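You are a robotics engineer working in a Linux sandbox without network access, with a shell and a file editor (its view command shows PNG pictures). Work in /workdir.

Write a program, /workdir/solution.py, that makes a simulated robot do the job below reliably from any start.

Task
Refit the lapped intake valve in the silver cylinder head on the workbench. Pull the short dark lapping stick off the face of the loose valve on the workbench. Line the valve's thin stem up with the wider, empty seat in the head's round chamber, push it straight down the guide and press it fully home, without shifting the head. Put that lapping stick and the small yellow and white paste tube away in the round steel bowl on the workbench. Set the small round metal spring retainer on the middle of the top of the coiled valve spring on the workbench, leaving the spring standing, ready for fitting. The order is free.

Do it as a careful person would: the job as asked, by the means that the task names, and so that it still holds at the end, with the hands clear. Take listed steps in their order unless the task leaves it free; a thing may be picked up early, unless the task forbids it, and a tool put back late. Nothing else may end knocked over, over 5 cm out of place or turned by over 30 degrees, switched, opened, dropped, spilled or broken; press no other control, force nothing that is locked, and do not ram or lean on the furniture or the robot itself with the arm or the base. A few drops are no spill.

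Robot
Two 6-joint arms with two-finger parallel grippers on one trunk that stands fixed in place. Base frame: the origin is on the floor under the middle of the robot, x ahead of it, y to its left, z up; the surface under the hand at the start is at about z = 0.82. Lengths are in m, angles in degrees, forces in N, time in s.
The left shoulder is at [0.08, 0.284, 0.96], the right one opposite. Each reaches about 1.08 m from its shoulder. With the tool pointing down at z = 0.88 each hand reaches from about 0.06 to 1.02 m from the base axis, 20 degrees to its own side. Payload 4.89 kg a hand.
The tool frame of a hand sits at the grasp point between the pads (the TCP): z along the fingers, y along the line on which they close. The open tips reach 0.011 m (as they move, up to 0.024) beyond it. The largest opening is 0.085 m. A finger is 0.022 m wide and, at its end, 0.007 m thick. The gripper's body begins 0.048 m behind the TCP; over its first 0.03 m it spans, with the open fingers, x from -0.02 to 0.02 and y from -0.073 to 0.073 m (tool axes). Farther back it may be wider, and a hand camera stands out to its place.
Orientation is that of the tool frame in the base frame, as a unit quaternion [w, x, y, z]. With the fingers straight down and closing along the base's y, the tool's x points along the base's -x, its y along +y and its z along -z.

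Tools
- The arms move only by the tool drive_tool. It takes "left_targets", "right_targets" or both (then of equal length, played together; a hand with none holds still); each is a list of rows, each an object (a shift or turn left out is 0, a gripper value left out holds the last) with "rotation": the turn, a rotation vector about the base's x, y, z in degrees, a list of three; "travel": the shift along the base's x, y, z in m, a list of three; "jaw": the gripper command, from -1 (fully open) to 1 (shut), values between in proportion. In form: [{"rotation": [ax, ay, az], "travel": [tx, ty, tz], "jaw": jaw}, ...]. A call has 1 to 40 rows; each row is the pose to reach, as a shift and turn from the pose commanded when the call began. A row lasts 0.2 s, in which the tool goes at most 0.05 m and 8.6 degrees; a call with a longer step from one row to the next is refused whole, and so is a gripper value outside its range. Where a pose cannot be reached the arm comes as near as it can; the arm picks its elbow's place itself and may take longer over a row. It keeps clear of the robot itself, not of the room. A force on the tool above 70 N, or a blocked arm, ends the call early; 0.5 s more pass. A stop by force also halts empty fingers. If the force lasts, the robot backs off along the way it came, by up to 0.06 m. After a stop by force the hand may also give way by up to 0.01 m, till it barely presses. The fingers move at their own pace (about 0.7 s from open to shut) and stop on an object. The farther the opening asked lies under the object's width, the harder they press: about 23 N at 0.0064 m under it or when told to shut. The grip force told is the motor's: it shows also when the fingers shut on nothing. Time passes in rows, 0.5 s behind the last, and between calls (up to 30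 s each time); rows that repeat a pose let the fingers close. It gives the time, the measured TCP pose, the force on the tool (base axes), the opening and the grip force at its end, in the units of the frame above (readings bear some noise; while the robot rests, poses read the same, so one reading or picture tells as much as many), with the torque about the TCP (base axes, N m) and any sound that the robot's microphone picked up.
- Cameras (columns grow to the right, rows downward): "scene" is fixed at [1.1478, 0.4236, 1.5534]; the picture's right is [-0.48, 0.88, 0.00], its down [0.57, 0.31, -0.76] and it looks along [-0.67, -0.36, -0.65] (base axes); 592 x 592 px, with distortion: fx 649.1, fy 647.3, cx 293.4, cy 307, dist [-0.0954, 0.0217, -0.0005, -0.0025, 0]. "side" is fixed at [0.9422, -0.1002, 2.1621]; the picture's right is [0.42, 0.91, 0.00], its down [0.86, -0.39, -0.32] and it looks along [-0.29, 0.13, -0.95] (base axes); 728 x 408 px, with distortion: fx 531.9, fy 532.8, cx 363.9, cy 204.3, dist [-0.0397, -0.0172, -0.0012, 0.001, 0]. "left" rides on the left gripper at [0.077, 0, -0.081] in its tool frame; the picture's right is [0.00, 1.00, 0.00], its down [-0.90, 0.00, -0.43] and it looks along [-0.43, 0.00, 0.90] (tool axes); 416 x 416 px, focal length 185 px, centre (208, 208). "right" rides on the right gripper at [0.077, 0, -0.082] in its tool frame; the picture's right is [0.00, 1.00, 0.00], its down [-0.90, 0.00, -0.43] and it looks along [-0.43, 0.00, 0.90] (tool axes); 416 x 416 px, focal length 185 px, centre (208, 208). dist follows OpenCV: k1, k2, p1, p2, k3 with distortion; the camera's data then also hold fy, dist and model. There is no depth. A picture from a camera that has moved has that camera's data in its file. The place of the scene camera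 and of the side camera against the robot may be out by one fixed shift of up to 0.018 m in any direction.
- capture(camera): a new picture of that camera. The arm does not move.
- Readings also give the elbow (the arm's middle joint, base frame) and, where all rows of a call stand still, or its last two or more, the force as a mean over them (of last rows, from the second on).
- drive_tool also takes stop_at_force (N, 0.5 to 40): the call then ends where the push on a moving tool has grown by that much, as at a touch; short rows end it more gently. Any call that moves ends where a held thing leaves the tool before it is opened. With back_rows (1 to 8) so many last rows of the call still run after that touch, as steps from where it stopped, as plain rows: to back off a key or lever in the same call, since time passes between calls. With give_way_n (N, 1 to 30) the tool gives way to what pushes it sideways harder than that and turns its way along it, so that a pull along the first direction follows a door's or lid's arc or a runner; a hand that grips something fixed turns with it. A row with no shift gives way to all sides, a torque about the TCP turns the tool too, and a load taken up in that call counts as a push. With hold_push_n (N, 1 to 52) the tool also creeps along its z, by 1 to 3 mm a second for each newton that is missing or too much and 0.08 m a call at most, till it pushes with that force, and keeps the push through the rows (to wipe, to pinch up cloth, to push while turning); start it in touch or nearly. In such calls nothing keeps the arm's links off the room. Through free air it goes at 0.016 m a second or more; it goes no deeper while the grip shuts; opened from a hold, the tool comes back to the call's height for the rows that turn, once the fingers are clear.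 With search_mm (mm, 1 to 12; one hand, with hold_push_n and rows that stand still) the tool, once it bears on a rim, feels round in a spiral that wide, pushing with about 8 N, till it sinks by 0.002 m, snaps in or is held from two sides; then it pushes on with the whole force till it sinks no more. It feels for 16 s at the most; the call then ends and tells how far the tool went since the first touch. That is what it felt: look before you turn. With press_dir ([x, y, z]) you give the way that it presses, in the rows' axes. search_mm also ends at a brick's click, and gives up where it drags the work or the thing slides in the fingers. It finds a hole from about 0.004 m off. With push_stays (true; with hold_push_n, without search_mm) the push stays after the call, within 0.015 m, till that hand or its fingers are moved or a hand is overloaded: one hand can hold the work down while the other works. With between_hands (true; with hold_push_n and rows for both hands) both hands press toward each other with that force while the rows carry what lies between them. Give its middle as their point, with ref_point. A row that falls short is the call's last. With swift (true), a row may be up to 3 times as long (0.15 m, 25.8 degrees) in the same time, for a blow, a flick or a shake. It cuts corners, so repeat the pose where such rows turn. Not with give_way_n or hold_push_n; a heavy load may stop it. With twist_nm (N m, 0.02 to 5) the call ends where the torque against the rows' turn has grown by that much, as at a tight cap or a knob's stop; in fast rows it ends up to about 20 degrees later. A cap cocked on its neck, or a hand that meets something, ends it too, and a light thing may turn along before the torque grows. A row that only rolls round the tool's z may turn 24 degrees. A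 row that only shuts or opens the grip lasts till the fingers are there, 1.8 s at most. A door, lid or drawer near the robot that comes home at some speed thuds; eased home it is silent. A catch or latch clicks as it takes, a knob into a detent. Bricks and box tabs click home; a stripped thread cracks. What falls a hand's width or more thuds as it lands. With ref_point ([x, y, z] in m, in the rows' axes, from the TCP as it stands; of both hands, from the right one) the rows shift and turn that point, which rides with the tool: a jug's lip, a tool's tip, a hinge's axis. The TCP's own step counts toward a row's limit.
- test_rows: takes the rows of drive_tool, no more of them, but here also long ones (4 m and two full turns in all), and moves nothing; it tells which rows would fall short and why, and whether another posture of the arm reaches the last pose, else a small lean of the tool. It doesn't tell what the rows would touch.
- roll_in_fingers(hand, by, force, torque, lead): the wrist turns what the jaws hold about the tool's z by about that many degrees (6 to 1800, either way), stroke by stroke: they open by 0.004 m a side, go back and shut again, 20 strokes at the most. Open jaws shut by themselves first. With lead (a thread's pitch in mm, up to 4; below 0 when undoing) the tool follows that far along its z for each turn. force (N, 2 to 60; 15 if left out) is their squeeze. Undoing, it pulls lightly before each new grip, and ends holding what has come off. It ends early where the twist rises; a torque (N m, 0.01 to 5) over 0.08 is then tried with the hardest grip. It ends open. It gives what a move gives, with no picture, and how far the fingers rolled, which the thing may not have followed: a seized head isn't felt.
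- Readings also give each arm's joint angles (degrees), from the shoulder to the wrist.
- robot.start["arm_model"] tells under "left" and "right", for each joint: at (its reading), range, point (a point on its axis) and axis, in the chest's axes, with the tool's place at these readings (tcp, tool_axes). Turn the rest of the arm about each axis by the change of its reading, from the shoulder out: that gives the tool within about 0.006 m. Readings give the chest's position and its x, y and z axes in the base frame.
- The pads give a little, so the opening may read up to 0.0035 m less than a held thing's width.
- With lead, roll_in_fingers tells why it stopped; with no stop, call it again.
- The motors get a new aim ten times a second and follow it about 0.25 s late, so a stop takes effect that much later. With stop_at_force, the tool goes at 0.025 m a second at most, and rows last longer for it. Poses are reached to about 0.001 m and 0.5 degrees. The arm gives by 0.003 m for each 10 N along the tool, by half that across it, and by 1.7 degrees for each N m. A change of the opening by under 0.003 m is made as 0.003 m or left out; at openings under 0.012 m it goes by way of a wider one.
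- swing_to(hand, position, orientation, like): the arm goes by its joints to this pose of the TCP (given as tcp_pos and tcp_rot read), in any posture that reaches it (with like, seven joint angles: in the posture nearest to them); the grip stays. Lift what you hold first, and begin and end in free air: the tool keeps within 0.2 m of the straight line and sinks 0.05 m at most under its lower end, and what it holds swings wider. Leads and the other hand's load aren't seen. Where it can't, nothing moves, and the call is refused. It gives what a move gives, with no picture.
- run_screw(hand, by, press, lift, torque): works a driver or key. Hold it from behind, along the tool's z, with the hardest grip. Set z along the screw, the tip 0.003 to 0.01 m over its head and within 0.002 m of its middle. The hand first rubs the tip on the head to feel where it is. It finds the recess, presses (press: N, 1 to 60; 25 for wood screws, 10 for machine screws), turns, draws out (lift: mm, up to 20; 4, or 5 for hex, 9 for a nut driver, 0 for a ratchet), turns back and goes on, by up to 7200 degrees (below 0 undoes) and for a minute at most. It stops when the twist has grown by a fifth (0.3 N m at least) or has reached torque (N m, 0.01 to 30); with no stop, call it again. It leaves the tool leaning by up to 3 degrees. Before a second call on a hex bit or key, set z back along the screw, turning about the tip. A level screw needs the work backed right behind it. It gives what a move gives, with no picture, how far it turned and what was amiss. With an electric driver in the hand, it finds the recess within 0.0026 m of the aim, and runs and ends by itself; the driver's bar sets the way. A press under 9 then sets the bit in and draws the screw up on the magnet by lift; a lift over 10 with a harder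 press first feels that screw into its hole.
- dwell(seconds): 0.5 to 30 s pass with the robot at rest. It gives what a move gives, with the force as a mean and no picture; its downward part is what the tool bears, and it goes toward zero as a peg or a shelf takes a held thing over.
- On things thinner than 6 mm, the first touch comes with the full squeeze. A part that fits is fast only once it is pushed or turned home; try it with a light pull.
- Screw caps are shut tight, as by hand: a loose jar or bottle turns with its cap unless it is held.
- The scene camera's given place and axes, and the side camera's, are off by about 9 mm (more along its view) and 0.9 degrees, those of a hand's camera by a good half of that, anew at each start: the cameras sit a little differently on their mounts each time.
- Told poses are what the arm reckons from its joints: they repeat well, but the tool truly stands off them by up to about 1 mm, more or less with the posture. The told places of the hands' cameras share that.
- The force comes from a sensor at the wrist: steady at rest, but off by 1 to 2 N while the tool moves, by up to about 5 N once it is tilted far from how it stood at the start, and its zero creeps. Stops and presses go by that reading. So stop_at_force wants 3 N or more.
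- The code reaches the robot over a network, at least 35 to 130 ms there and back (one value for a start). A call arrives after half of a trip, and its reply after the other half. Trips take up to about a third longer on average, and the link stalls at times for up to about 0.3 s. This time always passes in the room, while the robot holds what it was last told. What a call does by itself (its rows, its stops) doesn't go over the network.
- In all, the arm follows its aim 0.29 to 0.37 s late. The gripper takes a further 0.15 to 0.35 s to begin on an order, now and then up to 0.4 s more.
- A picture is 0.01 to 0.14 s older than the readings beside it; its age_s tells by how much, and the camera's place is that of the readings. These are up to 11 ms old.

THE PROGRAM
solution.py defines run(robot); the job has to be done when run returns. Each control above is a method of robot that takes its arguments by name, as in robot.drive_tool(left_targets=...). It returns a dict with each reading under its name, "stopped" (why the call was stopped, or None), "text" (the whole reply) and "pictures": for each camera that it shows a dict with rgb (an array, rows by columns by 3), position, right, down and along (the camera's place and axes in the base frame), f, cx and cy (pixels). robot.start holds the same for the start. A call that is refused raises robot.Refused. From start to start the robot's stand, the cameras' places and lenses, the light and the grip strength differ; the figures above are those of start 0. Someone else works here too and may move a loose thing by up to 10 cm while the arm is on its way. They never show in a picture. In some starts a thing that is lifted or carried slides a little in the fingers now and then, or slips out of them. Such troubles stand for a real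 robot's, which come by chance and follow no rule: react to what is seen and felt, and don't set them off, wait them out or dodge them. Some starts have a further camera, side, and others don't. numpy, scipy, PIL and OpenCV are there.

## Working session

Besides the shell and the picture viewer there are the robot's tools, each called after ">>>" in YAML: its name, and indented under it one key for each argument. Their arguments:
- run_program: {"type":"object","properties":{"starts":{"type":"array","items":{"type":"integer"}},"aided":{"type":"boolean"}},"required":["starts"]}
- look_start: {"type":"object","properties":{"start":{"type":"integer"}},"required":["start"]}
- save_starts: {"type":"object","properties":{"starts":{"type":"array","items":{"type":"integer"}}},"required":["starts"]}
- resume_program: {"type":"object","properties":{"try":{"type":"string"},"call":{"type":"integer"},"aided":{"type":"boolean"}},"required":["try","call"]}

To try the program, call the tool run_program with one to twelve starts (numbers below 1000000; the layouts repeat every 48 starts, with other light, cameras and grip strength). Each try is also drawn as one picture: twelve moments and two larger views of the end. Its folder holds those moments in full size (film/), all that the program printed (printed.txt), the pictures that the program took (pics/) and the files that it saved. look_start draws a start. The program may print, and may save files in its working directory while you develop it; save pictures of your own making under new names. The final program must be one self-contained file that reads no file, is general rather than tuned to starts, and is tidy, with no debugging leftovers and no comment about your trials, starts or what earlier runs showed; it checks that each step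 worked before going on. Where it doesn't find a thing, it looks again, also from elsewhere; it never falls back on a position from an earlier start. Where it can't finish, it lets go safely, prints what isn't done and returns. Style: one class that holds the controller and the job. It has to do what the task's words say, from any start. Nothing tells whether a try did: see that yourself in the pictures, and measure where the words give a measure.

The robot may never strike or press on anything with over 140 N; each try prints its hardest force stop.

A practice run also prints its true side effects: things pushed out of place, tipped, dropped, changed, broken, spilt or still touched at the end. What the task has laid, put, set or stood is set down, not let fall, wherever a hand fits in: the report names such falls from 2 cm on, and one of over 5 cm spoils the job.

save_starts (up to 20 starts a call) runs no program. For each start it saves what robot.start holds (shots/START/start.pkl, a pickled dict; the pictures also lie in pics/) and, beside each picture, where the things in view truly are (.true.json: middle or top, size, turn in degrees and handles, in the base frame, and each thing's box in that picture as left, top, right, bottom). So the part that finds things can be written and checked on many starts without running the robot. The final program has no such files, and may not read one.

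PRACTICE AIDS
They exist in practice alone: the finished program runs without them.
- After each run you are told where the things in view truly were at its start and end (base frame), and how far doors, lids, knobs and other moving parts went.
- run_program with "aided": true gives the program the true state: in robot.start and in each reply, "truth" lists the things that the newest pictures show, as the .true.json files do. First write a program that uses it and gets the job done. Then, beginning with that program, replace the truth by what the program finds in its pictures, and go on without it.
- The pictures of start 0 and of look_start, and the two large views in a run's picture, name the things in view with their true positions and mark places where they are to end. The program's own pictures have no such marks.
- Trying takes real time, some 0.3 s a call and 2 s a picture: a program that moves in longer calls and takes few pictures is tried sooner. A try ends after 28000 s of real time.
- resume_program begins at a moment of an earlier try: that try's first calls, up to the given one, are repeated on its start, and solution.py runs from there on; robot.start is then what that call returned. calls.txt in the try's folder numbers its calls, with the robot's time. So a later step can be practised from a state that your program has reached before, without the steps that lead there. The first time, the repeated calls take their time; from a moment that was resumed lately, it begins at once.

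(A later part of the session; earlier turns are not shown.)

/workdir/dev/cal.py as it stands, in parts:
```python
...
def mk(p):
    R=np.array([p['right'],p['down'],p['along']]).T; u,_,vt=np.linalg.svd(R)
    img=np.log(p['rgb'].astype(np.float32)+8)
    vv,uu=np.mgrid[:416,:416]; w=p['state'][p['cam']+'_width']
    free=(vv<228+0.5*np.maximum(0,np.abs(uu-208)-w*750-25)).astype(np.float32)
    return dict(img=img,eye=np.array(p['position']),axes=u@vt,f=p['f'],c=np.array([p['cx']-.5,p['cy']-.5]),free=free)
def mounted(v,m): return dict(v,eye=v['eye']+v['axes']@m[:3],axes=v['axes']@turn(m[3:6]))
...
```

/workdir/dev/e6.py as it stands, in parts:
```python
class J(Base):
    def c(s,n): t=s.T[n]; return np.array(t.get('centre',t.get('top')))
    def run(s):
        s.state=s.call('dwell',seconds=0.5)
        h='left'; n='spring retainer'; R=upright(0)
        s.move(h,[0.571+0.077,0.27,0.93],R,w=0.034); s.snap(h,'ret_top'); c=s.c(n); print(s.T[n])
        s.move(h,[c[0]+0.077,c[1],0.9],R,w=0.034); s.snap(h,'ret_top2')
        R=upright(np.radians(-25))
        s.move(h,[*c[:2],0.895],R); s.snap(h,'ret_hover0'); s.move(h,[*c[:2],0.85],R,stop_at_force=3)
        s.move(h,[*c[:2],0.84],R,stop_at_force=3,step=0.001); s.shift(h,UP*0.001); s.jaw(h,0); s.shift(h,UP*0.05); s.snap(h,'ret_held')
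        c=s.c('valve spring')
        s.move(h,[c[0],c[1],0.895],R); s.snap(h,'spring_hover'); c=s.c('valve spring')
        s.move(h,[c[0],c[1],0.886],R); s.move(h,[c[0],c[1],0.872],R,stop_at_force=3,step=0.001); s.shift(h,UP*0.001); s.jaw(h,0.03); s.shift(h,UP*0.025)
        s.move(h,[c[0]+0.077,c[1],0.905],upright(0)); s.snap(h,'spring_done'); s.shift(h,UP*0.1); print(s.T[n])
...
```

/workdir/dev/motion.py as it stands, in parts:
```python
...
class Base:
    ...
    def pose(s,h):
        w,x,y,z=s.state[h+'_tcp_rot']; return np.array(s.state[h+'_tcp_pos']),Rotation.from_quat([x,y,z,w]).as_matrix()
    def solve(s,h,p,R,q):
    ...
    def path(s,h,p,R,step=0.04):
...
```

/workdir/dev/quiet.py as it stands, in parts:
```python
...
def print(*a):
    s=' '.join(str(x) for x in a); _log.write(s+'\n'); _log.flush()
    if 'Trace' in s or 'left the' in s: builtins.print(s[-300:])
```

View /workdir/pics/a.png

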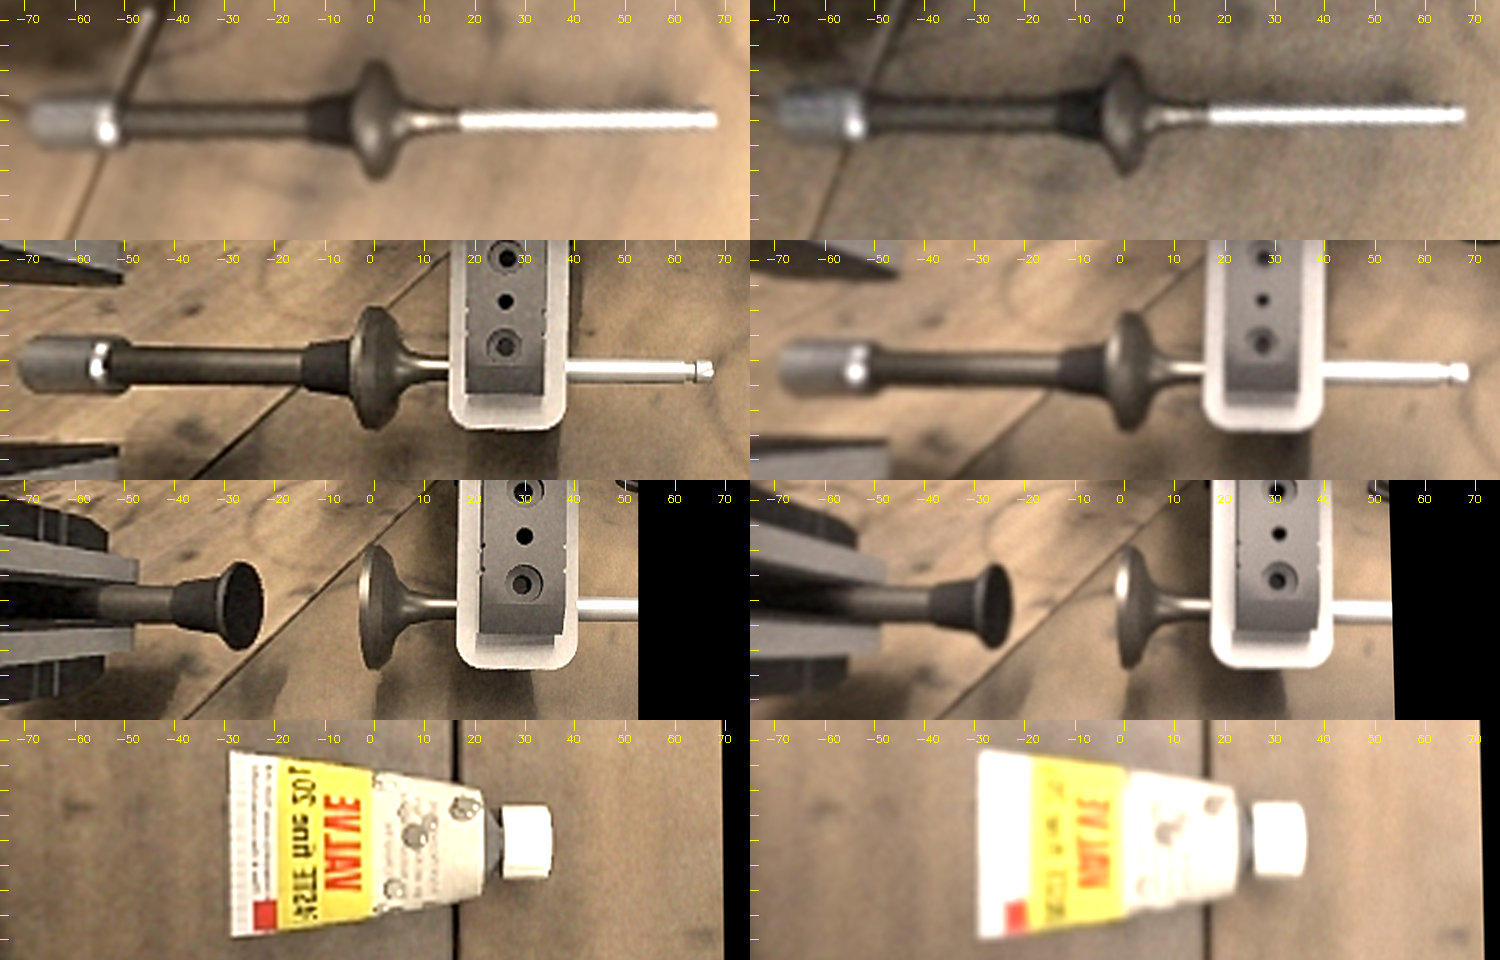

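```bash
cd /workdir && cat > dev/p1.py <<'E'
"""Refit the lapped intake valve, put its tools away and set the retainer on the spring.

Things are found by matching their outlines in the pictures of the two hand cameras.
Lengths are in m and angles in radians. A pose is a pair of a position and a rotation matrix.
"""
import itertools

import cv2
import numpy as np
from scipy.optimize import least_squares
from scipy.spatial.transform import Rotation

MM, DEG = 0.001, np.pi / 180
AHEAD, LEFT, UP = np.eye(3)
TABLE = 0.82


# ---------------------------------------------------------------- geometry

def unit(v):
    return v / (np.linalg.norm(v, axis=-1, keepdims=True) + 1e-12)


def dot(a, b):
    return (a * b).sum(-1, keepdims=True)


def turn(vector):
    return Rotation.from_rotvec(vector).as_matrix()


def rotation_vector(matrix):
    return Rotation.from_matrix(matrix).as_rotvec()


def axes_from(z, x):
    """The rotation with this z axis and with its x axis as near to x as can be."""
    z = unit(z)
    x = unit(x - z * (x @ z))
    return np.array([x, np.cross(z, x), z]).T


# ---------------------------------------------------------------- outlines
# An outline is a table of edge pieces. Each lies on a circle (middle, axis, radius), at the place
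# where the edge's outward normal makes a given angle with the axis in the picture. Its last three
# numbers tell whether the inside is lighter, greyer and yellower than what is next to it.

DARK, LIGHT, STEEL, GREY, YELLOW = (-1, 0, 0), (1, 0, 0), (0.3, 0.7, 0), (0, 1, 0), (0, 0, 1)


def arc(middle, axis, radius, tone, angles):
    return [[*np.multiply(middle, MM), *unit(np.array(axis, float)), radius * MM, a * DEG, *tone]
            for a in angles]


def ring(middle, radius, tone, count, axis=UP):
    return arc(middle, axis, radius, tone, np.arange(count) * 360 / count)


def rod(start, end, radius, tone, count):
    """Both flanks of a round part that lies along x; the radius may be a pair, for a taper."""
    radii = np.linspace(*np.broadcast_to(radius, 2), count)
    return [piece for x, r in zip(np.linspace(start, end, count), radii)
            for piece in arc((x, 0, 0), AHEAD, r, tone, (90, -90))]


def border(corners, tone, step):
    """Straight edges from corner to corner, with the inside on their left as seen from above."""
    return [piece for a, b in itertools.pairwise(np.array(corners, float))
            for count in [max(round(np.linalg.norm(b - a) / step), 1)]
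            for t in (np.arange(count) + 0.5) / count
            for piece in arc((*(a + (b - a) * t), 0), (*(b - a), 0), 0, tone, [90])]


STEM = rod(20, 65, 2.3, STEEL, 10) + 2 * arc((68, 0, 0), AHEAD, 2, STEEL, [0])
VALVE = (STEM + rod(7, 12, (4, 2.8), DARK, 2)
         + arc((0.5, 0, 0), AHEAD, 12.3, DARK, (8, 15, 30, 60, 90, 120, 150, 165, 195, 210, 240, 270, 300, 330, 345, 352)))
SHAFT = (rod(-7, -13, (6, 4.8), DARK, 3) + rod(-17, -47, 4.1, DARK, 8) + rod(-55, -65, 5.6, GREY, 3)
         + arc((-67, 0, 0), AHEAD, 5, GREY, (150, 180, 210)))
BOLT_HOLES = ((-32.3, -41.2), (-30.2, 19.1), (31.7, -41.2), (28.6, 19.1))
OUTLINES = {name: np.array(pieces) for name, pieces in {
    'valve and stick': VALVE + SHAFT,
    'valve': VALVE + arc((0.5, 0, 0), AHEAD, 12.3, DARK, (172, 177, 183, 188)),
    'stick': SHAFT + arc((-1, 0, 0), AHEAD, 8.8, DARK, (-90, -45, -15, -5, 5, 15, 45, 90)),
    'stem': STEM,
    'face': ring((0, 0, 0), 12.3, GREY, 24, AHEAD),
    'tube': border([(21, 11), (-28.5, 19), (-28.5, -19), (21, -11)], LIGHT, 5)
    + border([(0, 14), (-19, 17), (-19, -17), (0, -14), (0, 14)], YELLOW, 5)
    + rod(28, 33, 7.3, LIGHT, 2) + arc((35, 0, 0), AHEAD, 7.3, LIGHT, (-20, 0, 20)),
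    'head': [piece for x, y in BOLT_HOLES for piece in ring((x, y, 0), 4.4, DARK, 12)]
    + ring((2.6, -13.9, 0), 27, DARK, 24)
    + border([(-48.6, -60.3), (-48.6, 28.6), (-64, 28.6), (-64, -60.3), (-48.6, -60.3)], DARK, 8),
    'bowl': ring((0, 0, 0), 72, GREY, 60),
    'retainer': ring((0, 0, 0), 9.5, LIGHT, 20) + ring((0, 0, 3), 2.4, DARK, 8),
    'dull retainer': ring((0, 0, 0), 9.5, (-0.7, 0.3, 0), 20) + ring((0, 0, 3), 2.4, DARK, 4),
    'spring': ring((0, 0, 0), 7.6, DARK, 20) + ring((0, 0, 0), 11, (0, -0.4, 0), 20),
    'spring side': [piece for z in range(-33, -3, 4) for piece in arc((0, 0, z), UP, 10.5, DARK, (90, -90))]
    + arc((0, 0, -35), UP, 10.5, DARK, (120, 150, 180, 210, 240)) + ring((0, 0, 0), 7.6, DARK, 8),
}.items()}


def trace(outline, positions, rotations, eye):
    """Edge points and their outward normals for several poses of an outline, as seen from eye."""
    middle = positions[:, None] + outline[:, :3] @ rotations.transpose(0, 2, 1)
    axis = outline[:, 3:6] @ rotations.transpose(0, 2, 1)
    sight = unit(middle - eye)
    across = unit(np.cross(sight, axis) + 1e-9)
    normal = np.cos(outline[:, 7:8]) * np.cross(across, sight) + np.sin(outline[:, 7:8]) * across
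    return middle + outline[:, 6:7] * unit(normal - axis * dot(axis, normal)), normal


# ---------------------------------------------------------------- pictures
# A view is a picture with its camera's place. Its colours are scaled so that the bench is white.

def blur(image, sigma):
    return cv2.GaussianBlur(image, (0, 0), sigma)


def sample(image, pixels, mode=cv2.INTER_LINEAR):
    return cv2.remap(image, pixels.astype(np.float32), None, mode)


def project(view, points):
    local = (points - view['eye']) @ view['axes']
    return local[..., :2] / np.maximum(local[..., 2:], MM) * view['f'] + view['centre']


def level_grid(middle, half, step, z):
    offsets = np.arange(-half, half + step / 2, step)
    x, y = np.meshgrid(middle[0] + offsets, middle[1] + offsets, indexing='ij')
    return np.dstack([x, y, np.full_like(x, z)])


def edge_maps(image, free, sigma):
    """Slopes of lightness, greyness and yellowness, evened out so that any clear edge gives about 1."""
    image = blur(image, sigma)
    light = image.mean(2)
    red, green, blue = (image / (light[..., None] + 0.15)).transpose(2, 0, 1)
    maps = []
    for tone, faint in ((light, 0.1 * (blur(light, 4 * sigma) + 0.2)), (blue - red, 0.05), (green - blue, 0.08)):
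        slope = np.dstack([cv2.Sobel(tone, -1, 1, 0), cv2.Sobel(tone, -1, 0, 1)]) * (sigma / 3)
        strength = np.sqrt(2 * blur((slope ** 2).sum(2), 2.5 * sigma) + faint ** 2)
        maps.append(slope * (free / strength)[..., None])
    return maps


def support(view, outline, positions, rotations):
    """How well the picture bears out each edge piece, for several poses."""
    points, normals = trace(outline, positions, rotations, view['eye'])
    pixels = project(view, points)
    inward = unit(pixels - project(view, points + normals * 1e-4))
    return sum(dot(sample(slopes, 2 * pixels + 0.5), inward)[..., 0] * weights
               for slopes, weights in zip(view['edges'], outline[:, 8:].T) if weights.any())


def fit(views, outline, pose, spread):
    """The best pose near the given one, and its score.

    The spread tells how far the pose may be off: along its own axes in mm, about them in degrees.
    """
    random = np.random.default_rng(0)
    scale = np.multiply(spread, [MM] * 3 + [DEG] * 3)
    best, width = np.zeros(6), np.eye(6)
    for count in [1500] + [200] * 14:
        tries = best + random.normal(size=(count, 6)) @ width
        tries[0] = best
        positions = pose[0] + (tries * scale)[:, :3] @ pose[1].T
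        rotations = pose[1] @ turn((tries * scale)[:, 3:])
        scores = np.mean([support(view, outline, positions, rotations).sum(1) for view in views], 0)
        scores /= np.abs(outline[:, 8:]).sum()
        order = np.argsort(0.003 * (tries ** 2).sum(1) - scores)[:16]
        best, rest = tries[order[0]], tries[order] - tries[order[0]]
        width = np.linalg.cholesky(0.8 * rest.T @ rest / len(rest) + 0.15 * width.T @ width).T
    return (positions[order[0]], rotations[order[0]]), scores[order[0]]


def scan(view, outline, z, middle, half, turns, count=4):
    """The likeliest level poses of an outline at height z, within a square about middle."""
    step = max(1.2 * MM, (view['eye'][2] - z) / view['f'])
    grid = level_grid(middle, half + np.abs(outline[:, :2]).max() + outline[:, 6].max(), step, z)
    pixels = project(view, grid)
    free = cv2.erode(sample(view['free'], pixels), np.ones((7, 7)))
    maps = edge_maps(sample(view['image'], pixels, cv2.INTER_CUBIC), free, 1.0)
    best, best_turn = np.full(free.shape, -1.0), np.zeros(free.shape)
    for angle in np.arange(turns) * 360 * DEG / turns:
        points, normals = trace(outline, np.zeros((1, 3)), turn([UP * angle]), UP * 100)
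        cells = np.round(points[0, :, :2] / step).astype(int)
        reach, score = np.abs(cells).max(), 0
        for slopes, weights in zip(maps, outline[:, 8:].T):
            for k in (0, 1) if weights.any() else ():
                kernel = np.zeros((2 * reach + 1,) * 2, np.float32)
                np.add.at(kernel, tuple((cells + reach).T), -weights * normals[0, :, 1 - k])
                score = score + cv2.filter2D(slopes[..., k], -1, kernel, borderType=cv2.BORDER_CONSTANT)
        best_turn[score > best] = angle
        best = np.maximum(best, score)
    best[np.abs(grid[..., :2] - middle[:2]).max(2) > half] = -1
    peaks = np.argwhere((best == cv2.dilate(best, np.ones((15, 15)))) & (best > 0))
    peaks = sorted(map(tuple, peaks), key=lambda cell: -best[cell])[:count]
    return [(grid[cell], turn(UP * best_turn[cell])) for cell in peaks]


def make_view(picture, opening, mount, wood):
    """A hand camera's picture, with the camera's place put right by its mount's shift and turn."""
    told = Rotation.from_matrix(np.array([picture[k] for k in ('right', 'down', 'along')]).T).as_matrix()
    image = (picture['rgb'] / wood).astype(np.float32)
    rows, columns = np.indices(image.shape[:2])
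    aside = np.abs(columns - picture['cx']) - opening * 750 - 25
    free = (rows < picture['cy'] + 22 + 0.5 * np.maximum(aside, 0)).astype(np.float32)
    large = cv2.resize(image, None, fx=2, fy=2, interpolation=cv2.INTER_CUBIC)
    return {'eye': picture['position'] + told @ mount[:3], 'axes': told @ turn(mount[3:]),
            'f': picture['f'], 'centre': np.array([picture['cx'], picture['cy']]) - 0.5,
            'image': image, 'free': free, 'edges': edge_maps(large, cv2.resize(free, None, fx=2, fy=2), 1.4)}
E
cat > dev/h.py <<'E'
import sys,glob,time,pickle,os; sys.path.insert(0,'dev')
exec(open(os.environ.get('SRC','dev/p1.py')).read())
np.set_printoptions(precision=1,suppress=True,linewidth=200)
C=pickle.load(open('dev/cal.pkl','rb')); DS=sorted(glob.glob('runs/009*')+glob.glob('runs/010*')); _w={}
def load(d,n): return pickle.load(open(f'{d}/{n}.pkl','rb'))
def has(d,n): return os.path.exists(f'{d}/{n}.pkl')
def V(d,n,dz=True):
    p=load(d,n); h=p['cam']; dd='runs/010_start9' if d.startswith('runs/011') else d
    if (dd,h) not in _w: _w[dd,h]=np.median(np.concatenate([load(dd,f'cal_{h}_{i}')['rgb'][20:200,100:316].reshape(-1,3) for i in range(4)]),0)
    v=make_view(p,p['state'][h+'_width'],C[dd,h][:6],_w[dd,h]); v['p']=p
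    if dz: v['eye']=v['eye']-UP*C[dd,h][6]
    return v
def truth(v,name):
    T=v['p']['truth']; c=lambda n:np.array(T[n].get('centre',T[n].get('top')))
    if name in('valve and stick','valve','stick','stem'):
        a=unit(c('intake valve')-c('lapping stick')); return c('intake valve')-a*0.034,a
    if name=='tube': return c('valve paste tube'),unit(c('tube cap')-c('valve paste tube'))
    if name=='head': return c('cylinder head')+[0.009,0.011,0.045],turn(UP*15*DEG)[:,0]
    if name=='bowl': return c('steel wash bowl')+UP*0.03,AHEAD
    if 'retainer' in name: return c('spring retainer')-UP*0.001,AHEAD
    return c('valve spring')+UP*0.018,AHEAD
def draw(v,name,pose,half=60,sc=4):
    pts,nor=trace(OUTLINES[name],pose[0][None],pose[1][None],v['eye']); uv=project(v,pts[0]); c=uv.mean(0)
    M=np.array([[sc,0,(half-c[0])*sc],[0,sc,(half-c[1])*sc]]); im=cv2.warpAffine(v['p']['rgb'][...,::-1],M,(2*half*sc,2*half*sc),flags=cv2.INTER_CUBIC)
    s=support(v,OUTLINES[name],pose[0][None],pose[1][None])[0]/np.abs(OUTLINES[name][:,8:]).sum(1)
    for q,k in zip((uv-c+half)*sc,s): cv2.circle(im,tuple(np.round(q).astype(int).tolist()),1,(0,255,0) if k>0.4 else (0,255,255) if k>0.1 else (0,0,255),-1)
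    return im
def sheet(ims,cols):
    ims=list(ims)
    while len(ims)%cols: ims.append(ims[0]*0)
    cv2.imwrite('pics/a.png',np.vstack([np.hstack(ims[i:i+cols]) for i in range(0,len(ims),cols)]))
E
cat > dev/t5.py <<'E'
exec(open('dev/h.py').read())
Z={'valve and stick':(0.8325,72,-5),'tube':(0.83,48,0),'head':(0.91,72,0),'bowl':(0.88,1,0),'retainer':(0.822,1,0),'dull retainer':(0.822,1,0),'spring':(0.856,1,0),'spring side':(0.856,1,0)}
def test(name,pic,show=False,ds=DS):
    z,turns,sl=Z[name]; out=[]; ims=[]; t=time.time()
    for d in ds:
        if not has(d,pic): continue
        v=V(d,pic); p,a=truth(v,name)
        cs=scan(v,OUTLINES[name],z,v['eye'],0.28,turns)
        fs=[fit([v],OUTLINES[name],(c[0],c[1]@turn(LEFT*sl*DEG)),[3,3,0,0,0,3*(turns>1)] if name!='spring side' else [10,10,0,0,0,0]) for c in cs]
        good=[(f,i) for i,f in enumerate(fs) if np.linalg.norm((f[0][0]-p)[:2])<0.008]; bad=[f[1] for f in fs if np.linalg.norm((f[0][0]-p)[:2])>=0.008]
        if good: (pose,s),i=max(good,key=lambda g:g[0][1]); out.append('%.2f#%d/%.2f(%.1f,%.1f)'%(s,i,max(bad+[0]),*((pose[0]-p)[:2]*1e3)))
        else: out.append('MISS/%.2f'%max(bad+[0])); pose=(p,axes_from(UP,a))
        if show: ims.append(draw(v,name,pose,*show))
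    print(name,pic,'%.1fs'%((time.time()-t)/len(out)),' '.join(out),flush=True); return ims
if __name__=='__main__':
    for a in [('valve and stick','cal_left_0'),('valve and stick','valve_top'),('tube','cal_right_0'),('tube','tube_top'),('head','head_top'),('head','head_hover'),('head','cal_right_6'),('bowl','cal_right_6'),('bowl','bowl_t_look'),('retainer','cal_left_0'),('retainer','ret_top'),('dull retainer','ret_hover0'),('spring','spring_top0'),('spring side','cal_left_0'),('spring','spring_hover')]: test(*a)
E
python3 --version; python3 dev/t5.py
```

```text
Python 3.13.15
valve and stick cal_left_0 5.6s MISS/0.41 MISS/0.35 0.51#1/0.30(-0.5,0.6) MISS/0.41 0.61#1/0.39(-0.4,0.2) MISS/0.41 MISS/0.42 0.59#0/0.27(-2.4,1.5) MISS/0.36 MISS/0.36
valve and stick valve_top 7.1s 0.82#0/0.40(-1.1,0.7) 0.85#0/0.40(-1.1,-0.2) 0.88#0/0.39(-0.6,0.2) 0.81#0/0.44(-1.9,1.1) 0.86#0/0.29(-0.9,0.8) 0.85#0/0.41(-1.7,0.9) 0.85#0/0.37(-1.3,1.2) 0.81#0/0.35(0.1,1.2) 0.85#0/0.37(-1.1,0.5)
tube cal_right_0 1.5s 0.83#0/0.39(-1.4,0.2) 0.81#0/0.36(-1.0,0.2) 0.76#0/0.33(-2.1,0.3) 0.77#0/0.40(-2.5,-0.2) 0.79#0/0.32(-1.6,0.1) 0.83#0/0.40(-1.5,-0.1) 0.81#0/0.39(-2.0,-0.2) 0.81#0/0.37(-1.1,1.1) 0.75#0/0.38(-2.5,-0.2) 0.78#0/0.37(-1.7,0.1)
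tube tube_top 2.9s 0.93#0/0.34(1.2,-0.4) 0.94#0/0.35(0.9,0.0) 0.96#0/0.34(0.7,-0.6) 0.95#0/0.34(0.7,-0.3) 0.93#0/0.33(0.4,-0.9) 0.96#0/0.34(0.4,-0.1) 0.95#0/0.34(0.5,0.0) 0.99#0/0.39(0.6,0.2) 0.87#0/0.33(0.5,-0.5) 0.95#0/0.36(0.4,0.2)
head head_top 3.6s 1.08#0/0.41(0.8,0.5) 1.08#0/0.37(-0.6,0.5) 1.12#0/0.35(-0.2,0.3) 1.10#0/0.41(-0.3,-0.3) 1.11#0/0.38(-0.4,0.6) 1.09#0/0.37(-0.6,1.0) 0.91#0/0.36(0.6,0.2) 1.08#0/0.38(-1.1,0.9)
head head_hover 3.5s 0.90#0/0.38(0.2,0.7) 0.90#0/0.39(0.1,0.5) 0.95#0/0.35(-0.0,0.5) 0.92#0/0.39(-0.4,0.1) 0.94#0/0.32(-0.6,0.6) 0.96#0/0.44(-0.4,0.9) 0.80#0/0.34(-0.7,0.5) 0.90#0/0.37(-0.4,0.7)
head cal_right_6 3.3s 0.60#0/0.38(0.7,-0.1) 0.53#0/0.31(0.1,0.7) 0.65#0/0.36(-0.1,0.2) 0.62#0/0.35(-0.4,0.5) 0.65#0/0.37(-0.1,-0.1) 0.66#0/0.34(-0.2,0.6) 0.61#0/0.38(-0.4,0.4) 0.63#0/0.36(-1.0,1.1) 0.50#0/0.33(0.3,-0.1) 0.60#0/0.34(-1.1,1.7)
bowl cal_right_6 0.4s 0.41#0/0.20(-1.5,-1.4) 0.48#0/0.22(-2.9,-2.0) 0.54#0/0.25(-2.9,-2.2) 0.45#0/0.17(-3.6,-3.8) 0.54#0/0.25(-3.4,-2.8) 0.49#0/0.23(-3.1,-2.5) 0.50#0/0.18(-3.7,-3.4) 0.54#0/0.27(-3.2,-0.9) 0.44#0/0.23(-3.7,-4.1) 0.50#0/0.17(-3.5,-1.3)
bowl bowl_t_look 0.5s 0.44#0/0.21(-2.3,-1.4) 0.54#0/0.18(-2.1,-0.8) 0.54#0/0.20(-1.6,-1.6) 0.54#0/0.20(-2.7,-1.7) 0.54#0/0.19(-2.3,-0.9) 0.54#0/0.19(-2.6,-1.1) 0.58#0/0.19(-2.4,-0.6) 0.49#0/0.19(-2.1,-1.9) 0.55#0/0.17(-2.7,-0.4)
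retainer cal_left_0 0.2s 0.82#0/0.33(0.5,-0.2) 0.84#0/0.37(0.8,-1.2) 0.85#0/0.39(1.2,-0.9) 0.87#0/0.36(0.9,-0.4) 0.81#0/0.44(-0.1,-0.3) 0.89#0/0.44(0.6,-0.5) 0.85#0/0.39(-0.3,-0.1) 0.84#0/0.43(-0.4,0.2) 0.86#0/0.38(1.1,0.4) 0.82#0/0.36(0.1,-0.3)
retainer ret_top 0.3s 0.55#0/0.29(0.5,0.9) 0.66#0/0.27(1.0,-2.2) 0.68#0/0.27(1.7,-1.8) 0.53#0/0.28(0.6,0.2) 0.58#0/0.29(0.0,-1.1) 0.64#0/0.30(-0.0,-1.1) 0.58#0/0.27(1.6,-0.4) 0.56#0/0.34(1.2,-0.7)
dull retainer ret_hover0 0.4s 0.28#0/0.20(1.0,-0.3) 0.25#3/0.19(-1.5,-1.0) 0.28#2/0.17(1.4,-0.7) 0.35#0/0.20(2.8,-0.1) MISS/0.22 0.47#0/0.24(0.4,0.3) 0.43#0/0.26(1.4,-0.2) 0.44#0/0.23(1.9,-0.8)
spring spring_top0 0.4s 0.89#0/0.33(-0.4,0.2) 0.78#0/0.38(0.0,-0.9) 0.86#0/0.37(0.6,-0.2) 0.98#0/0.33(-0.3,-0.2) 0.97#0/0.34(-0.9,0.3) 0.84#0/0.39(-0.4,-0.2) 0.72#0/0.37(0.8,0.3) 0.80#0/0.33(-0.1,-0.2)
spring side cal_left_0 0.3s 0.90#0/0.22(0.6,-0.0) 0.83#1/0.17(0.1,-1.2) 0.88#0/0.40(1.4,-1.0) 0.88#0/0.26(0.5,-0.0) 0.92#0/0.41(0.0,-0.5) 0.88#0/0.24(0.3,-0.5) 0.90#0/0.26(1.0,0.5) 0.95#0/0.40(-0.8,-0.5) 0.87#1/0.28(0.6,0.3) 0.75#0/0.28(0.4,0.0)
spring spring_hover 0.5s 0.39#1/0.35(-7.2,-0.1) 0.30#1/0.23(-7.4,1.1) 0.45#1/0.49(-0.5,-0.3) 0.38#3/0.50(-7.5,1.3) 0.37#1/0.33(-0.9,-2.6) 0.33#0/0.38(0.4,-0.1)
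```

```bash
cd /workdir && cat >> dev/p1.py <<'E'


def bench_matches(first, second, middle, search):
    """Where patches of the bench's grain lie in two views: (pixel, pixel, sharpness) for each."""
    grid, grain, usable = level_grid(middle, 0.16, MM, TABLE), [], True
    for view in (first, second):
        pixels = project(view, grid)
        flat = np.log(sample(view['image'].mean(2), pixels, cv2.INTER_CUBIC).clip(0) + 0.08)
        grain.append(blur(flat, 1) - blur(flat, 5))
        usable &= cv2.erode(sample(view['free'], pixels), np.ones((41, 41))) > 0.99
    size, wide = 16, 16 + search
    for i, j in itertools.product(range(wide, len(grid) - wide, size), repeat=2):
        if not usable[i, j]:
            continue
        scores = cv2.matchTemplate(grain[1][i - wide:i + wide + 1, j - wide:j + wide + 1],
                                   grain[0][i - size:i + size + 1, j - size:j + size + 1], cv2.TM_CCOEFF_NORMED)
        peak = np.array(np.unravel_index(scores.argmax(), scores.shape))
        if scores.max() < 0.75 or np.abs(peak - search).max() == search:
            continue
        s = scores[peak[0] - 1:peak[0] + 2, peak[1] - 1:peak[1] + 2]
        mixed = (s[0, 2] + s[2, 0] - s[0, 0] - s[2, 2]) / 4
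        bend = np.array([[2 * s[1, 1] - s[0, 1] - s[2, 1], mixed], [mixed, 2 * s[1, 1] - s[1, 0] - s[1, 2]]])
        if np.linalg.eigvalsh(bend)[0] > 0.01:
            shift = peak - search + np.linalg.solve(bend, [s[2, 1] - s[0, 1], s[1, 2] - s[1, 0]]) / 2
            yield (project(first, grid[i, j]), project(second, grid[i, j] + [*shift * MM, 0]),
                   np.linalg.cholesky(bend * 10))


def remounted(view, mount):
    return dict(view, eye=view['eye'] + view['axes'] @ mount[:3], axes=view['axes'] @ turn(mount[3:]))


def on_bench(view, pixels):
    rays = np.c_[(pixels - view['centre']) / view['f'], np.ones(len(pixels))] @ view['axes'].T
    return (view['eye'] + rays * (TABLE - view['eye'][2]) / rays[:, 2:])[:, :2]


def find_mount(views, middle):
    """The shift and turn of a camera on its mount that make its views of the bench agree."""
    mount = np.zeros(6)

    def misfit(mount):
        parts = [np.einsum('ni,nij->nj', on_bench(remounted(a, mount), at_a) - on_bench(remounted(b, mount), at_b),
                           sharpness).ravel() / (0.3 * MM) for a, b, at_a, at_b, sharpness in pairs]
        return np.concatenate(parts + [mount / 0.01])

    for search, loss in ((22, 'soft_l1'), (5, 'cauchy'), (2, 'cauchy')):
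        pairs = []
        for a, b in itertools.combinations(views, 2):
            if matches := list(bench_matches(remounted(a, mount), remounted(b, mount), middle, search)):
                pairs.append((a, b, *map(np.array, zip(*matches))))
        mount = least_squares(misfit, mount, loss=loss, x_scale=MM).x
    return mount, sum(len(pair[2]) for pair in pairs)
E
cat > dev/t6.py <<'E'
exec(open('dev/h.py').read())
C0=dict(C); C4={}
for d in DS:
    for h,sg in(('left',1),('right',-1)):
        C[d,h]=np.zeros(7); m,n=find_mount([V(d,f'cal_{h}_{i}') for i in range(4)],[0.43,0.25*sg]); C4[d,h]=np.r_[m,0]
        print(n,end=' ')
print(); pickle.dump(C4,open('dev/cal4.pkl','wb'))
for CC in (C0,C4):
    C.update(CC); print()
    for d in DS:
        if not has(d,'head_top'): continue
        vs=[V(d,n) for n in('head_top','head_hover','head_done')]; p,a=truth(vs[0],'head'); o=[]
        for v in vs: pose,s=fit([v],OUTLINES['head'],(p,axes_from(UP,a)),[1,1,0,0,0,1]); o.append((pose[0]-p)[:2]*1e3)
        pose,s=fit(vs,OUTLINES['head'],(p,axes_from(UP,a)),[1,1,1,0,0,1])
        print(d[5:],o[0],o[1]-o[0],o[2]-o[0],'joint',(pose[0]-p)*1e3,'yaw %.2f'%np.degrees(np.arctan2(pose[1][1,0],pose[1][0,0])))
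E
python3 dev/t6.py
```

```text
617 257 756 505 732 226 786 541 641 542 645 600 665 549 409 420 324 487 674 293 

009_start11 [0.8 0.4] [-0.6  0.3] [-0.2  0.1] joint [ 0.5  0.5 -0.8] yaw 15.05
009_start2 [-0.6  0.5] [ 0.7 -0. ] [ 0.1 -0. ] joint [-0.3  0.6  0.9] yaw 15.07
010_start10 [-0.2  0.3] [0.2 0.1] [ 0.2 -0.3] joint [-0.   0.2  0.5] yaw 15.00
010_start4 [-0.3 -0.3] [-0.1  0.5] [0.2 0.5] joint [-0.3  0.  -0.2] yaw 15.06
010_start6 [-0.4  0.6] [-0.2 -0. ] [0.1 0.2] joint [-0.5  0.6 -0.3] yaw 15.04
010_start7 [-0.6  0.9] [ 0.2 -0.1] [-0.  -0.1] joint [-0.4  1.   1.1] yaw 14.99
010_start8 [0.6 0.2] [-1.2  0.3] [-0.1  0.2] joint [ 0.   0.2 -2.2] yaw 14.99
010_start9 [-1.1  0.9] [ 0.7 -0.3] [ 0.3 -0.1] joint [-0.7  0.9  1. ] yaw 15.07

009_start11 [0.3 1.1] [-0.2 -0.3] [-0.3  0.1] joint [0.1 1.  0.1] yaw 14.57
009_start2 [-0.4  1.1] [ 0.6 -0.5] [ 0.1 -0. ] joint [-0.2  1.   0.5] yaw 14.77
010_start10 [0.1 0.7] [-0.1 -0.1] [ 0.2 -0.3] joint [ 0.2  0.5 -0.1] yaw 14.84
010_start4 [-0.3  0.6] [-0.1 -0.4] [0.2 0.4] joint [-0.3  0.7 -0.4] yaw 14.47
010_start6 [-0.2  0.7] [-0.3 -0.2] [0.1 0.2] joint [-0.3  0.7 -0.7] yaw 14.94
010_start7 [-0.5  1. ] [ 0.1 -0.1] [0. 0.] joint [-0.3  1.1  0.8] yaw 14.90
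010_start8 [0.5 1.2] [-1.1 -0.6] [-0.1  0.3] joint [ 0.1  1.1 -1.9] yaw 14.28
010_start9 [-0.6  1.7] [ 0.2 -0.9] [ 0.3 -0.1] joint [-0.4  1.5 -0.1] yaw 14.61
```

```bash
cd /workdir && cat > dev/t6.py <<'E'
exec(open('dev/h.py').read())
C4={}
for d in DS:
    for h,sg in(('left',1),('right',-1)):
        C[d,h]=np.zeros(7); ns=[f'cal_{h}_{i}' for i in range(4)]+[n for n in (['tube_top','cal_right_4'] if sg<0 else ['ret_top','cal_left_4']) if has(d,n)][:1]
        m,n=find_mount([V(d,k) for k in ns],[0.43,0.25*sg]); C4[d,h]=np.r_[m,0]
C.update(C4); pickle.dump(C4,open('dev/cal.pkl','wb'))
for d in DS:
    if not has(d,'head_top'): continue
    vs=[V(d,n) for n in('head_top','head_hover','head_done')]; p,a=truth(vs[0],'head'); o=[]
    for v in vs: pose,s=fit([v],OUTLINES['head'],(p,axes_from(UP,a)),[1,1,0,0,0,1]); o.append((pose[0]-p)[:2]*1e3)
    zs=[fit([v],OUTLINES['head'],(p,axes_from(UP,a)),[1,1,1,0,0,1])[0][0][2]*1e3-910 for v in vs]
    pose,s=fit(vs,OUTLINES['head'],(p,axes_from(UP,a)),[1,1,1,0,0,1])
    print(d[5:],o[0],o[1]-o[0],o[2]-o[0],'joint',(pose[0]-p)*1e3,'yaw %.2f'%np.degrees(np.arctan2(pose[1][1,0],pose[1][0,0])),np.array(zs),[(v['p']['age_s'],np.abs(np.array(v['p']['position'])-(np.array(v['p']['state']['right_tcp_pos'])+Rotation.from_quat(np.roll(v['p']['state']['right_tcp_rot'],-1)).as_matrix()@[0.077,0,-0.082])).max().round(4)) for v in vs[:0]], [v['p'].get('age_s') for v in vs], vs[0]['f'])
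E
python3 dev/t6.py; cat > dev/t7.py <<'E'
exec(open('dev/t5.py').read().split("if __name__")[0])
ds=DS[2:3]+DS[6:10]
sheet(test('retainer','ret_top',(30,5),ds)+test('dull retainer','ret_hover0',(30,5),ds)+test('spring','spring_top0',(30,5),ds)+test('retainer','spring_done',(30,5),ds)+test('bowl','bowl_t_look',(75,2),ds),5)
E
python3 dev/t7.py
```

```text
009_start11 [0.2 0.5] [-0.1  0.2] [-0.2  0.1] joint [0.1 0.5 0.2] yaw 14.98 [-0.  -0.2  0.3] [] [0.022, 0.032, 0.022] 185.1
009_start2 [-0.5  0.7] [ 0.7 -0.2] [ 0.1 -0. ] joint [-0.3  0.8  0.7] yaw 14.96 [0.5 0.5 0.6] [] [0.034, 0.029, 0.019] 185.1
010_start10 [0.1 0.6] [-0.1 -0.1] [ 0.2 -0.3] joint [ 0.1  0.4 -0.1] yaw 14.84 [0.2 0.  0.1] [] [0.034, 0.032, 0.035] 185.1
010_start4 [-0.4 -0.2] [-0.   0.2] [0.2 0.4] joint [-0.4  0.1 -0.2] yaw 14.91 [-0.2  0.1 -0. ] [] [0.051, 0.039, 0.037] 185.1
010_start6 [-0.7  0.6] [-0.  -0.1] [0.  0.2] joint [-0.7  0.7  0.1] yaw 14.93 [ 0.4 -0.   0.2] [] [0.047, 0.038, 0.05] 185.1
010_start7 [-0.4  1. ] [ 0. -0.] [0. 0.] joint [-0.3  1.   0.7] yaw 14.95 [1.1 0.7 0.9] [] [0.022, 0.035, 0.032] 185.1
010_start8 [0.  0.2] [-0.7  0. ] [-0.2  0.2] joint [-0.3  0.2 -1. ] yaw 14.85 [-0.9 -0.6 -1.1] [] [0.114, 0.107, 0.129] 185.1
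010_start9 [-0.8  1.1] [ 0.3 -0.4] [ 0.3 -0.2] joint [-0.5  0.9  0.2] yaw 15.01 [0.2 0.3 0.3] [] [0.025, 0.041, 0.023] 185.1
retainer ret_top 0.3s 0.68#0/0.27(1.6,-2.0) 0.58#0/0.29(0.4,-1.3) 0.64#0/0.30(-0.3,-1.1) 0.59#0/0.27(0.9,-1.0) 0.56#0/0.34(1.2,-0.3)
dull retainer ret_hover0 0.3s 0.28#3/0.17(1.6,-0.6) MISS/0.22 0.47#0/0.24(0.6,0.6) 0.43#0/0.26(1.6,-0.2) 0.44#0/0.23(1.8,-0.7)
spring spring_top0 0.4s 0.86#0/0.37(0.5,-0.3) 0.95#0/0.34(-0.7,-0.1) 0.86#0/0.38(-0.7,-0.2) 0.74#0/0.37(0.4,0.6) 0.80#0/0.33(-0.0,0.3)
retainer spring_done 0.3s 0.52#0/0.31(2.6,0.9) 0.43#0/0.35(0.1,-0.0) 0.48#0/0.41(-1.5,1.6) 0.51#0/0.37(-2.1,1.0)
bowl bowl_t_look 0.6s 0.53#0/0.21(-1.5,-1.9) 0.55#0/0.19(-2.9,-1.2) 0.58#0/0.19(-2.6,-0.6) 0.51#0/0.19(-2.5,-1.8) 0.55#0/0.18(-2.8,-0.6)
```

View /workdir/pics/a.png

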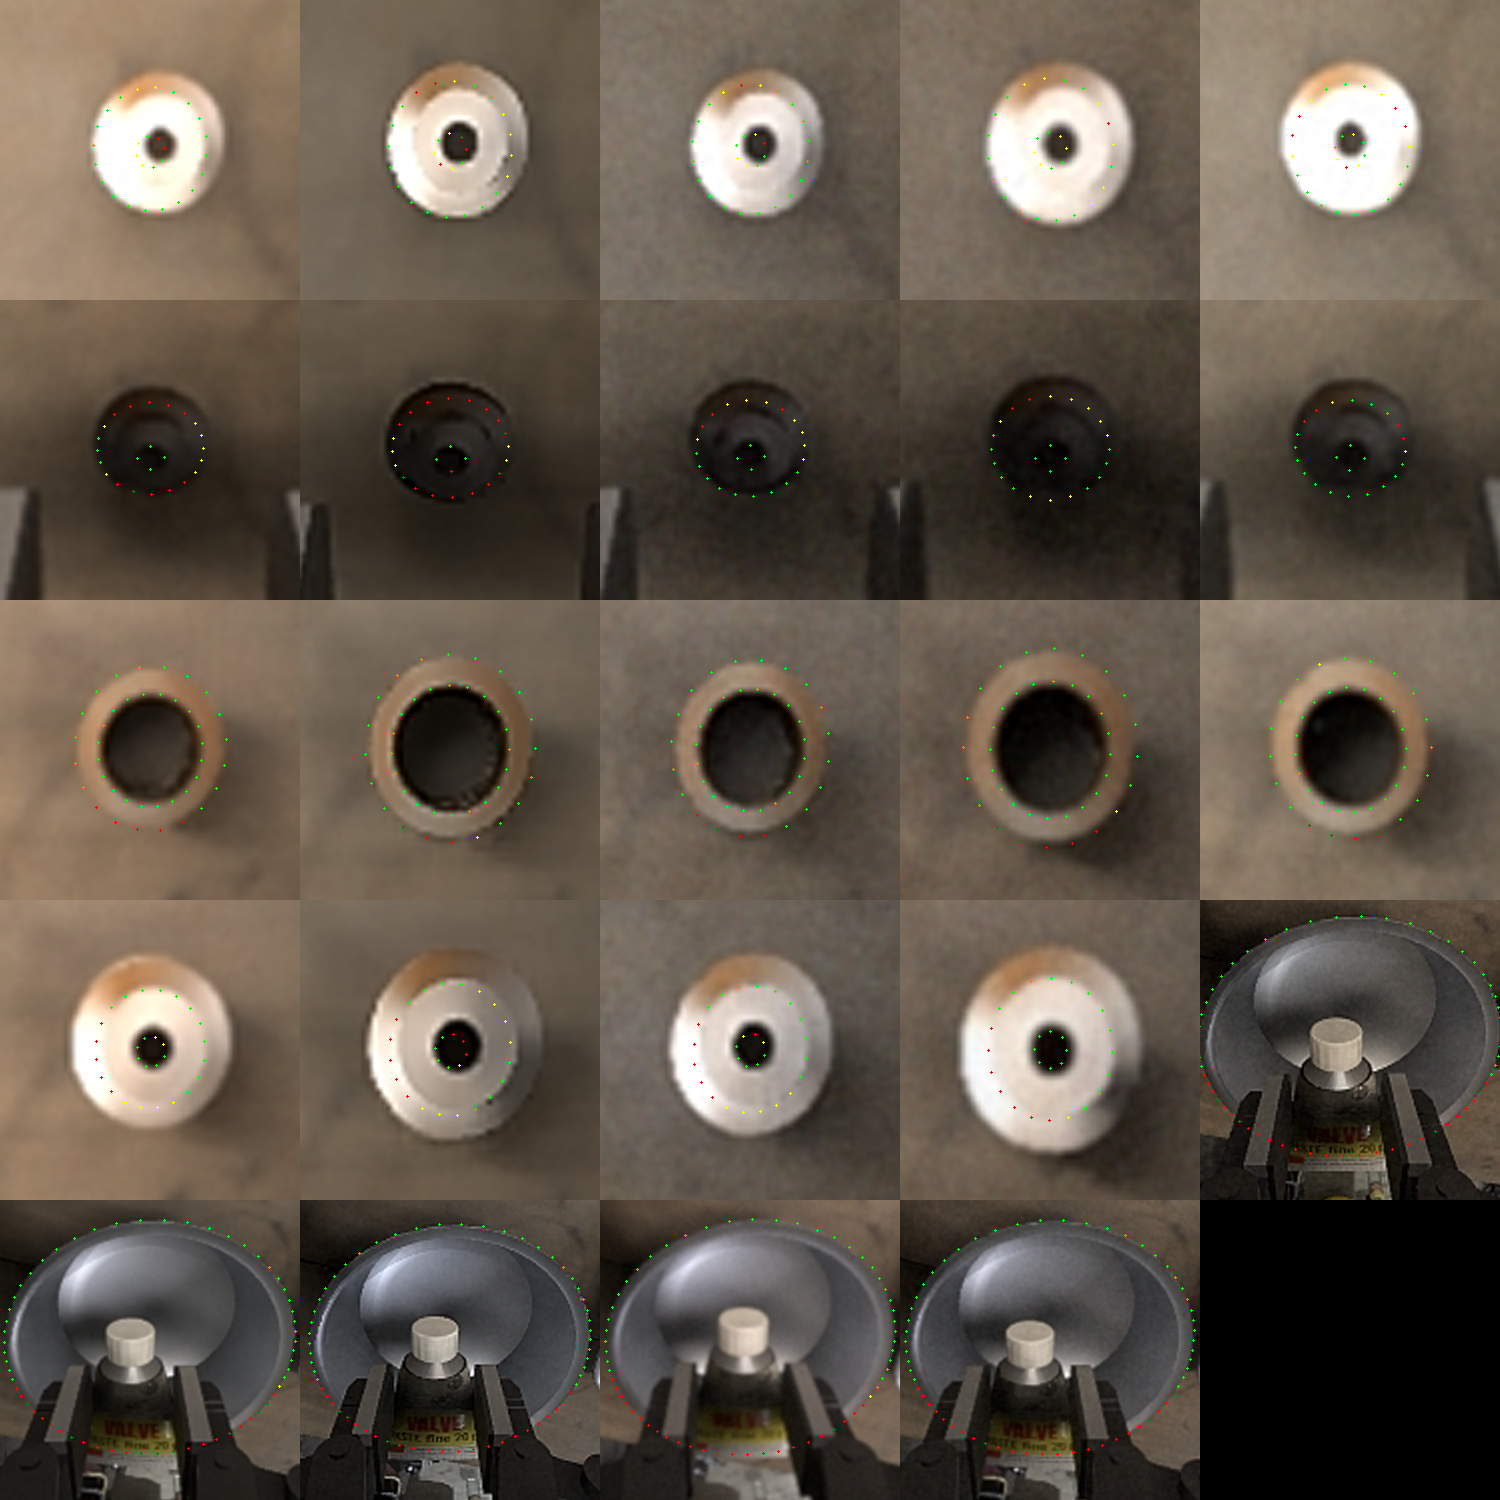

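```bash
cd /workdir && cat > dev/t8.py <<'E'
exec(open('dev/h.py').read())
def best(name,pics,mk,vals,spread,ds=DS):
    out=[]
    for d in ds:
        if not all(has(d,n) for n in pics): continue
        vs=[V(d,n) for n in pics]; p,a=truth(vs[0],name); r=[fit(vs,np.array(mk(x)),(p,axes_from(UP,a)),spread) for x in vals]
        i=int(np.argmax([f[1] for f in r])); out.append('%.1f:%.2f%s'%(vals[i],r[i][1],(r[i][0][0]-p)*1e3))
    print(name,pics,' '.join(out),flush=True)
best('retainer',['ret_top'],lambda r:ring((0,0,0),r,LIGHT,24),np.arange(9.6,12,.3),[1,1,0,0,0,0])
best('retainer',['ret_top'],lambda r:ring((0,0,4),r,DARK,12),np.arange(1.8,3,.2),[1,1,0,0,0,0])
best('retainer',['ret_hover0'],lambda r:ring((0,0,0),r,DARK,24),np.arange(9.6,12,.3),[1,1,0,0,0,0])
best('spring',['spring_top0'],lambda r:ring((0,0,0),r,DARK,24),np.arange(6.5,8,.2),[1,1,0,0,0,0])
best('spring',['spring_top0'],lambda r:ring((0,0,0),r,LIGHT,24),np.arange(9.8,11.5,.2),[1,1,0,0,0,0])
best('bowl',['bowl_t_after','cal_right_6','cal_left_6'],lambda r:ring((0,0,0),r,GREY,60),np.arange(72,78,1),[2,2,2,0,0,0])
# head features, relative to the hole in the guide
res=[]
for d in DS:
    if not has(d,'head_top'): continue
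    v=V(d,'head_top'); p,a=truth(v,'head'); pose,s=fit([v],OUTLINES['head'],(p,axes_from(UP,a)),[1,1,1,0,0,1]); row=[]
    for o in [ring((x,y,0),4.4,DARK,16) for x,y in BOLT_HOLES]+[ring((2.6,-13.9,0),27,DARK,40),ring((0,0,-33),2.8,DARK,16)]:
        q,s=fit([v],np.array(o),pose,[.5,.5,0,0,0,0]); row+=list(((q[0]-pose[0])@pose[1])[:2]*1e3)
    res.append(row+[s])
np.set_printoptions(precision=2); print(np.mean(res,0),np.std(res,0),sep='\n')
E
python3 dev/t8.py
```

```text
retainer ['ret_top'] 10.5:1.13[-0.3  0.5  0. ] 10.8:0.93[-0.1 -0.6  0. ] 10.8:1.02[ 0.6 -0.5  0. ] 10.5:1.18[-0.4 -0.   0. ] 10.5:1.10[-0.8 -0.2  0. ] 10.8:1.01[-1.1  0.2  0. ] 10.8:1.04[0.2 0.5 0. ] 10.8:1.06[-0.4 -0.2  0. ]
retainer ['ret_top'] 2.6:1.15[-0.3  0.6  0. ] 2.4:1.02[-0.2 -0.5  0. ] 2.4:1.10[ 0.5 -0.4  0. ] 2.8:1.24[-0.4 -0.1  0. ] 2.8:1.19[-0.8 -0.1  0. ] 2.6:1.12[-1.2  0.2  0. ] 2.6:1.04[0.1 0.5 0. ] 2.4:1.09[-0.4 -0.1  0. ]
retainer ['ret_hover0'] 10.8:0.76[-0.9  0.4  0. ] 10.5:0.60[-0.8 -0.7  0. ] 10.5:0.66[-0.5 -0.1  0. ] 11.1:0.51[ 0.2 -1.5  0. ] 10.8:0.68[-1.4  0.   0. ] 11.1:0.87[-1.3  0.6  0. ] 10.8:0.77[-0.5  0.3  0. ] 10.8:0.89[-0.6 -0.   0. ]
spring ['spring_top0'] 7.3:1.17[0.  0.4 0. ] 7.1:1.06[-0.2 -0.4  0. ] 7.3:1.11[ 0.4 -0.4  0. ] 7.3:1.21[-0.4  0.1  0. ] 7.3:1.19[-0.9 -0.2  0. ] 7.3:1.13[-0.9 -0.1  0. ] 7.1:1.06[0.3 0.7 0. ] 7.1:1.07[-0.3  0.3  0. ]
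spring ['spring_top0'] 10.4:1.00[-0.   0.4  0. ] 10.4:0.68[-0.2 -0.6  0. ] 10.4:0.64[ 0.5 -0.5  0. ] 10.4:0.98[-0.5  0.   0. ] 10.4:0.71[-0.9 -0.2  0. ] 10.4:0.80[-0.9 -0.1  0. ] 10.4:0.84[0.1 0.6 0. ] 10.6:0.83[-0.3  0.1  0. ]
bowl ['bowl_t_after', 'cal_right_6', 'cal_left_6'] 74.0:0.53[ 0.4  0.1 -3.1] 74.0:0.58[ 0.5 -0.2 -3.1] 73.0:0.58[-0.5 -0.7 -3.3] 74.0:0.61[ 0.6 -0.9 -3.9] 74.0:0.59[ 0.8 -0.1 -3.4] 74.0:0.59[-0.1  0.1 -3.5] 74.0:0.65[ 0.2  0.6 -3.4] 74.0:0.55[ 0.5 -0.  -4.4] 74.0:0.59[-0.1  0.4 -3. ]
[ 0.    0.27 -0.12 -0.05 -0.06  0.23  0.07 -0.12  0.13 -0.08 -0.45 -0.38  1.03]
[0.03 0.08 0.04 0.05 0.1  0.07 0.08 0.07 0.08 0.05 0.04 0.03 0.07]
```

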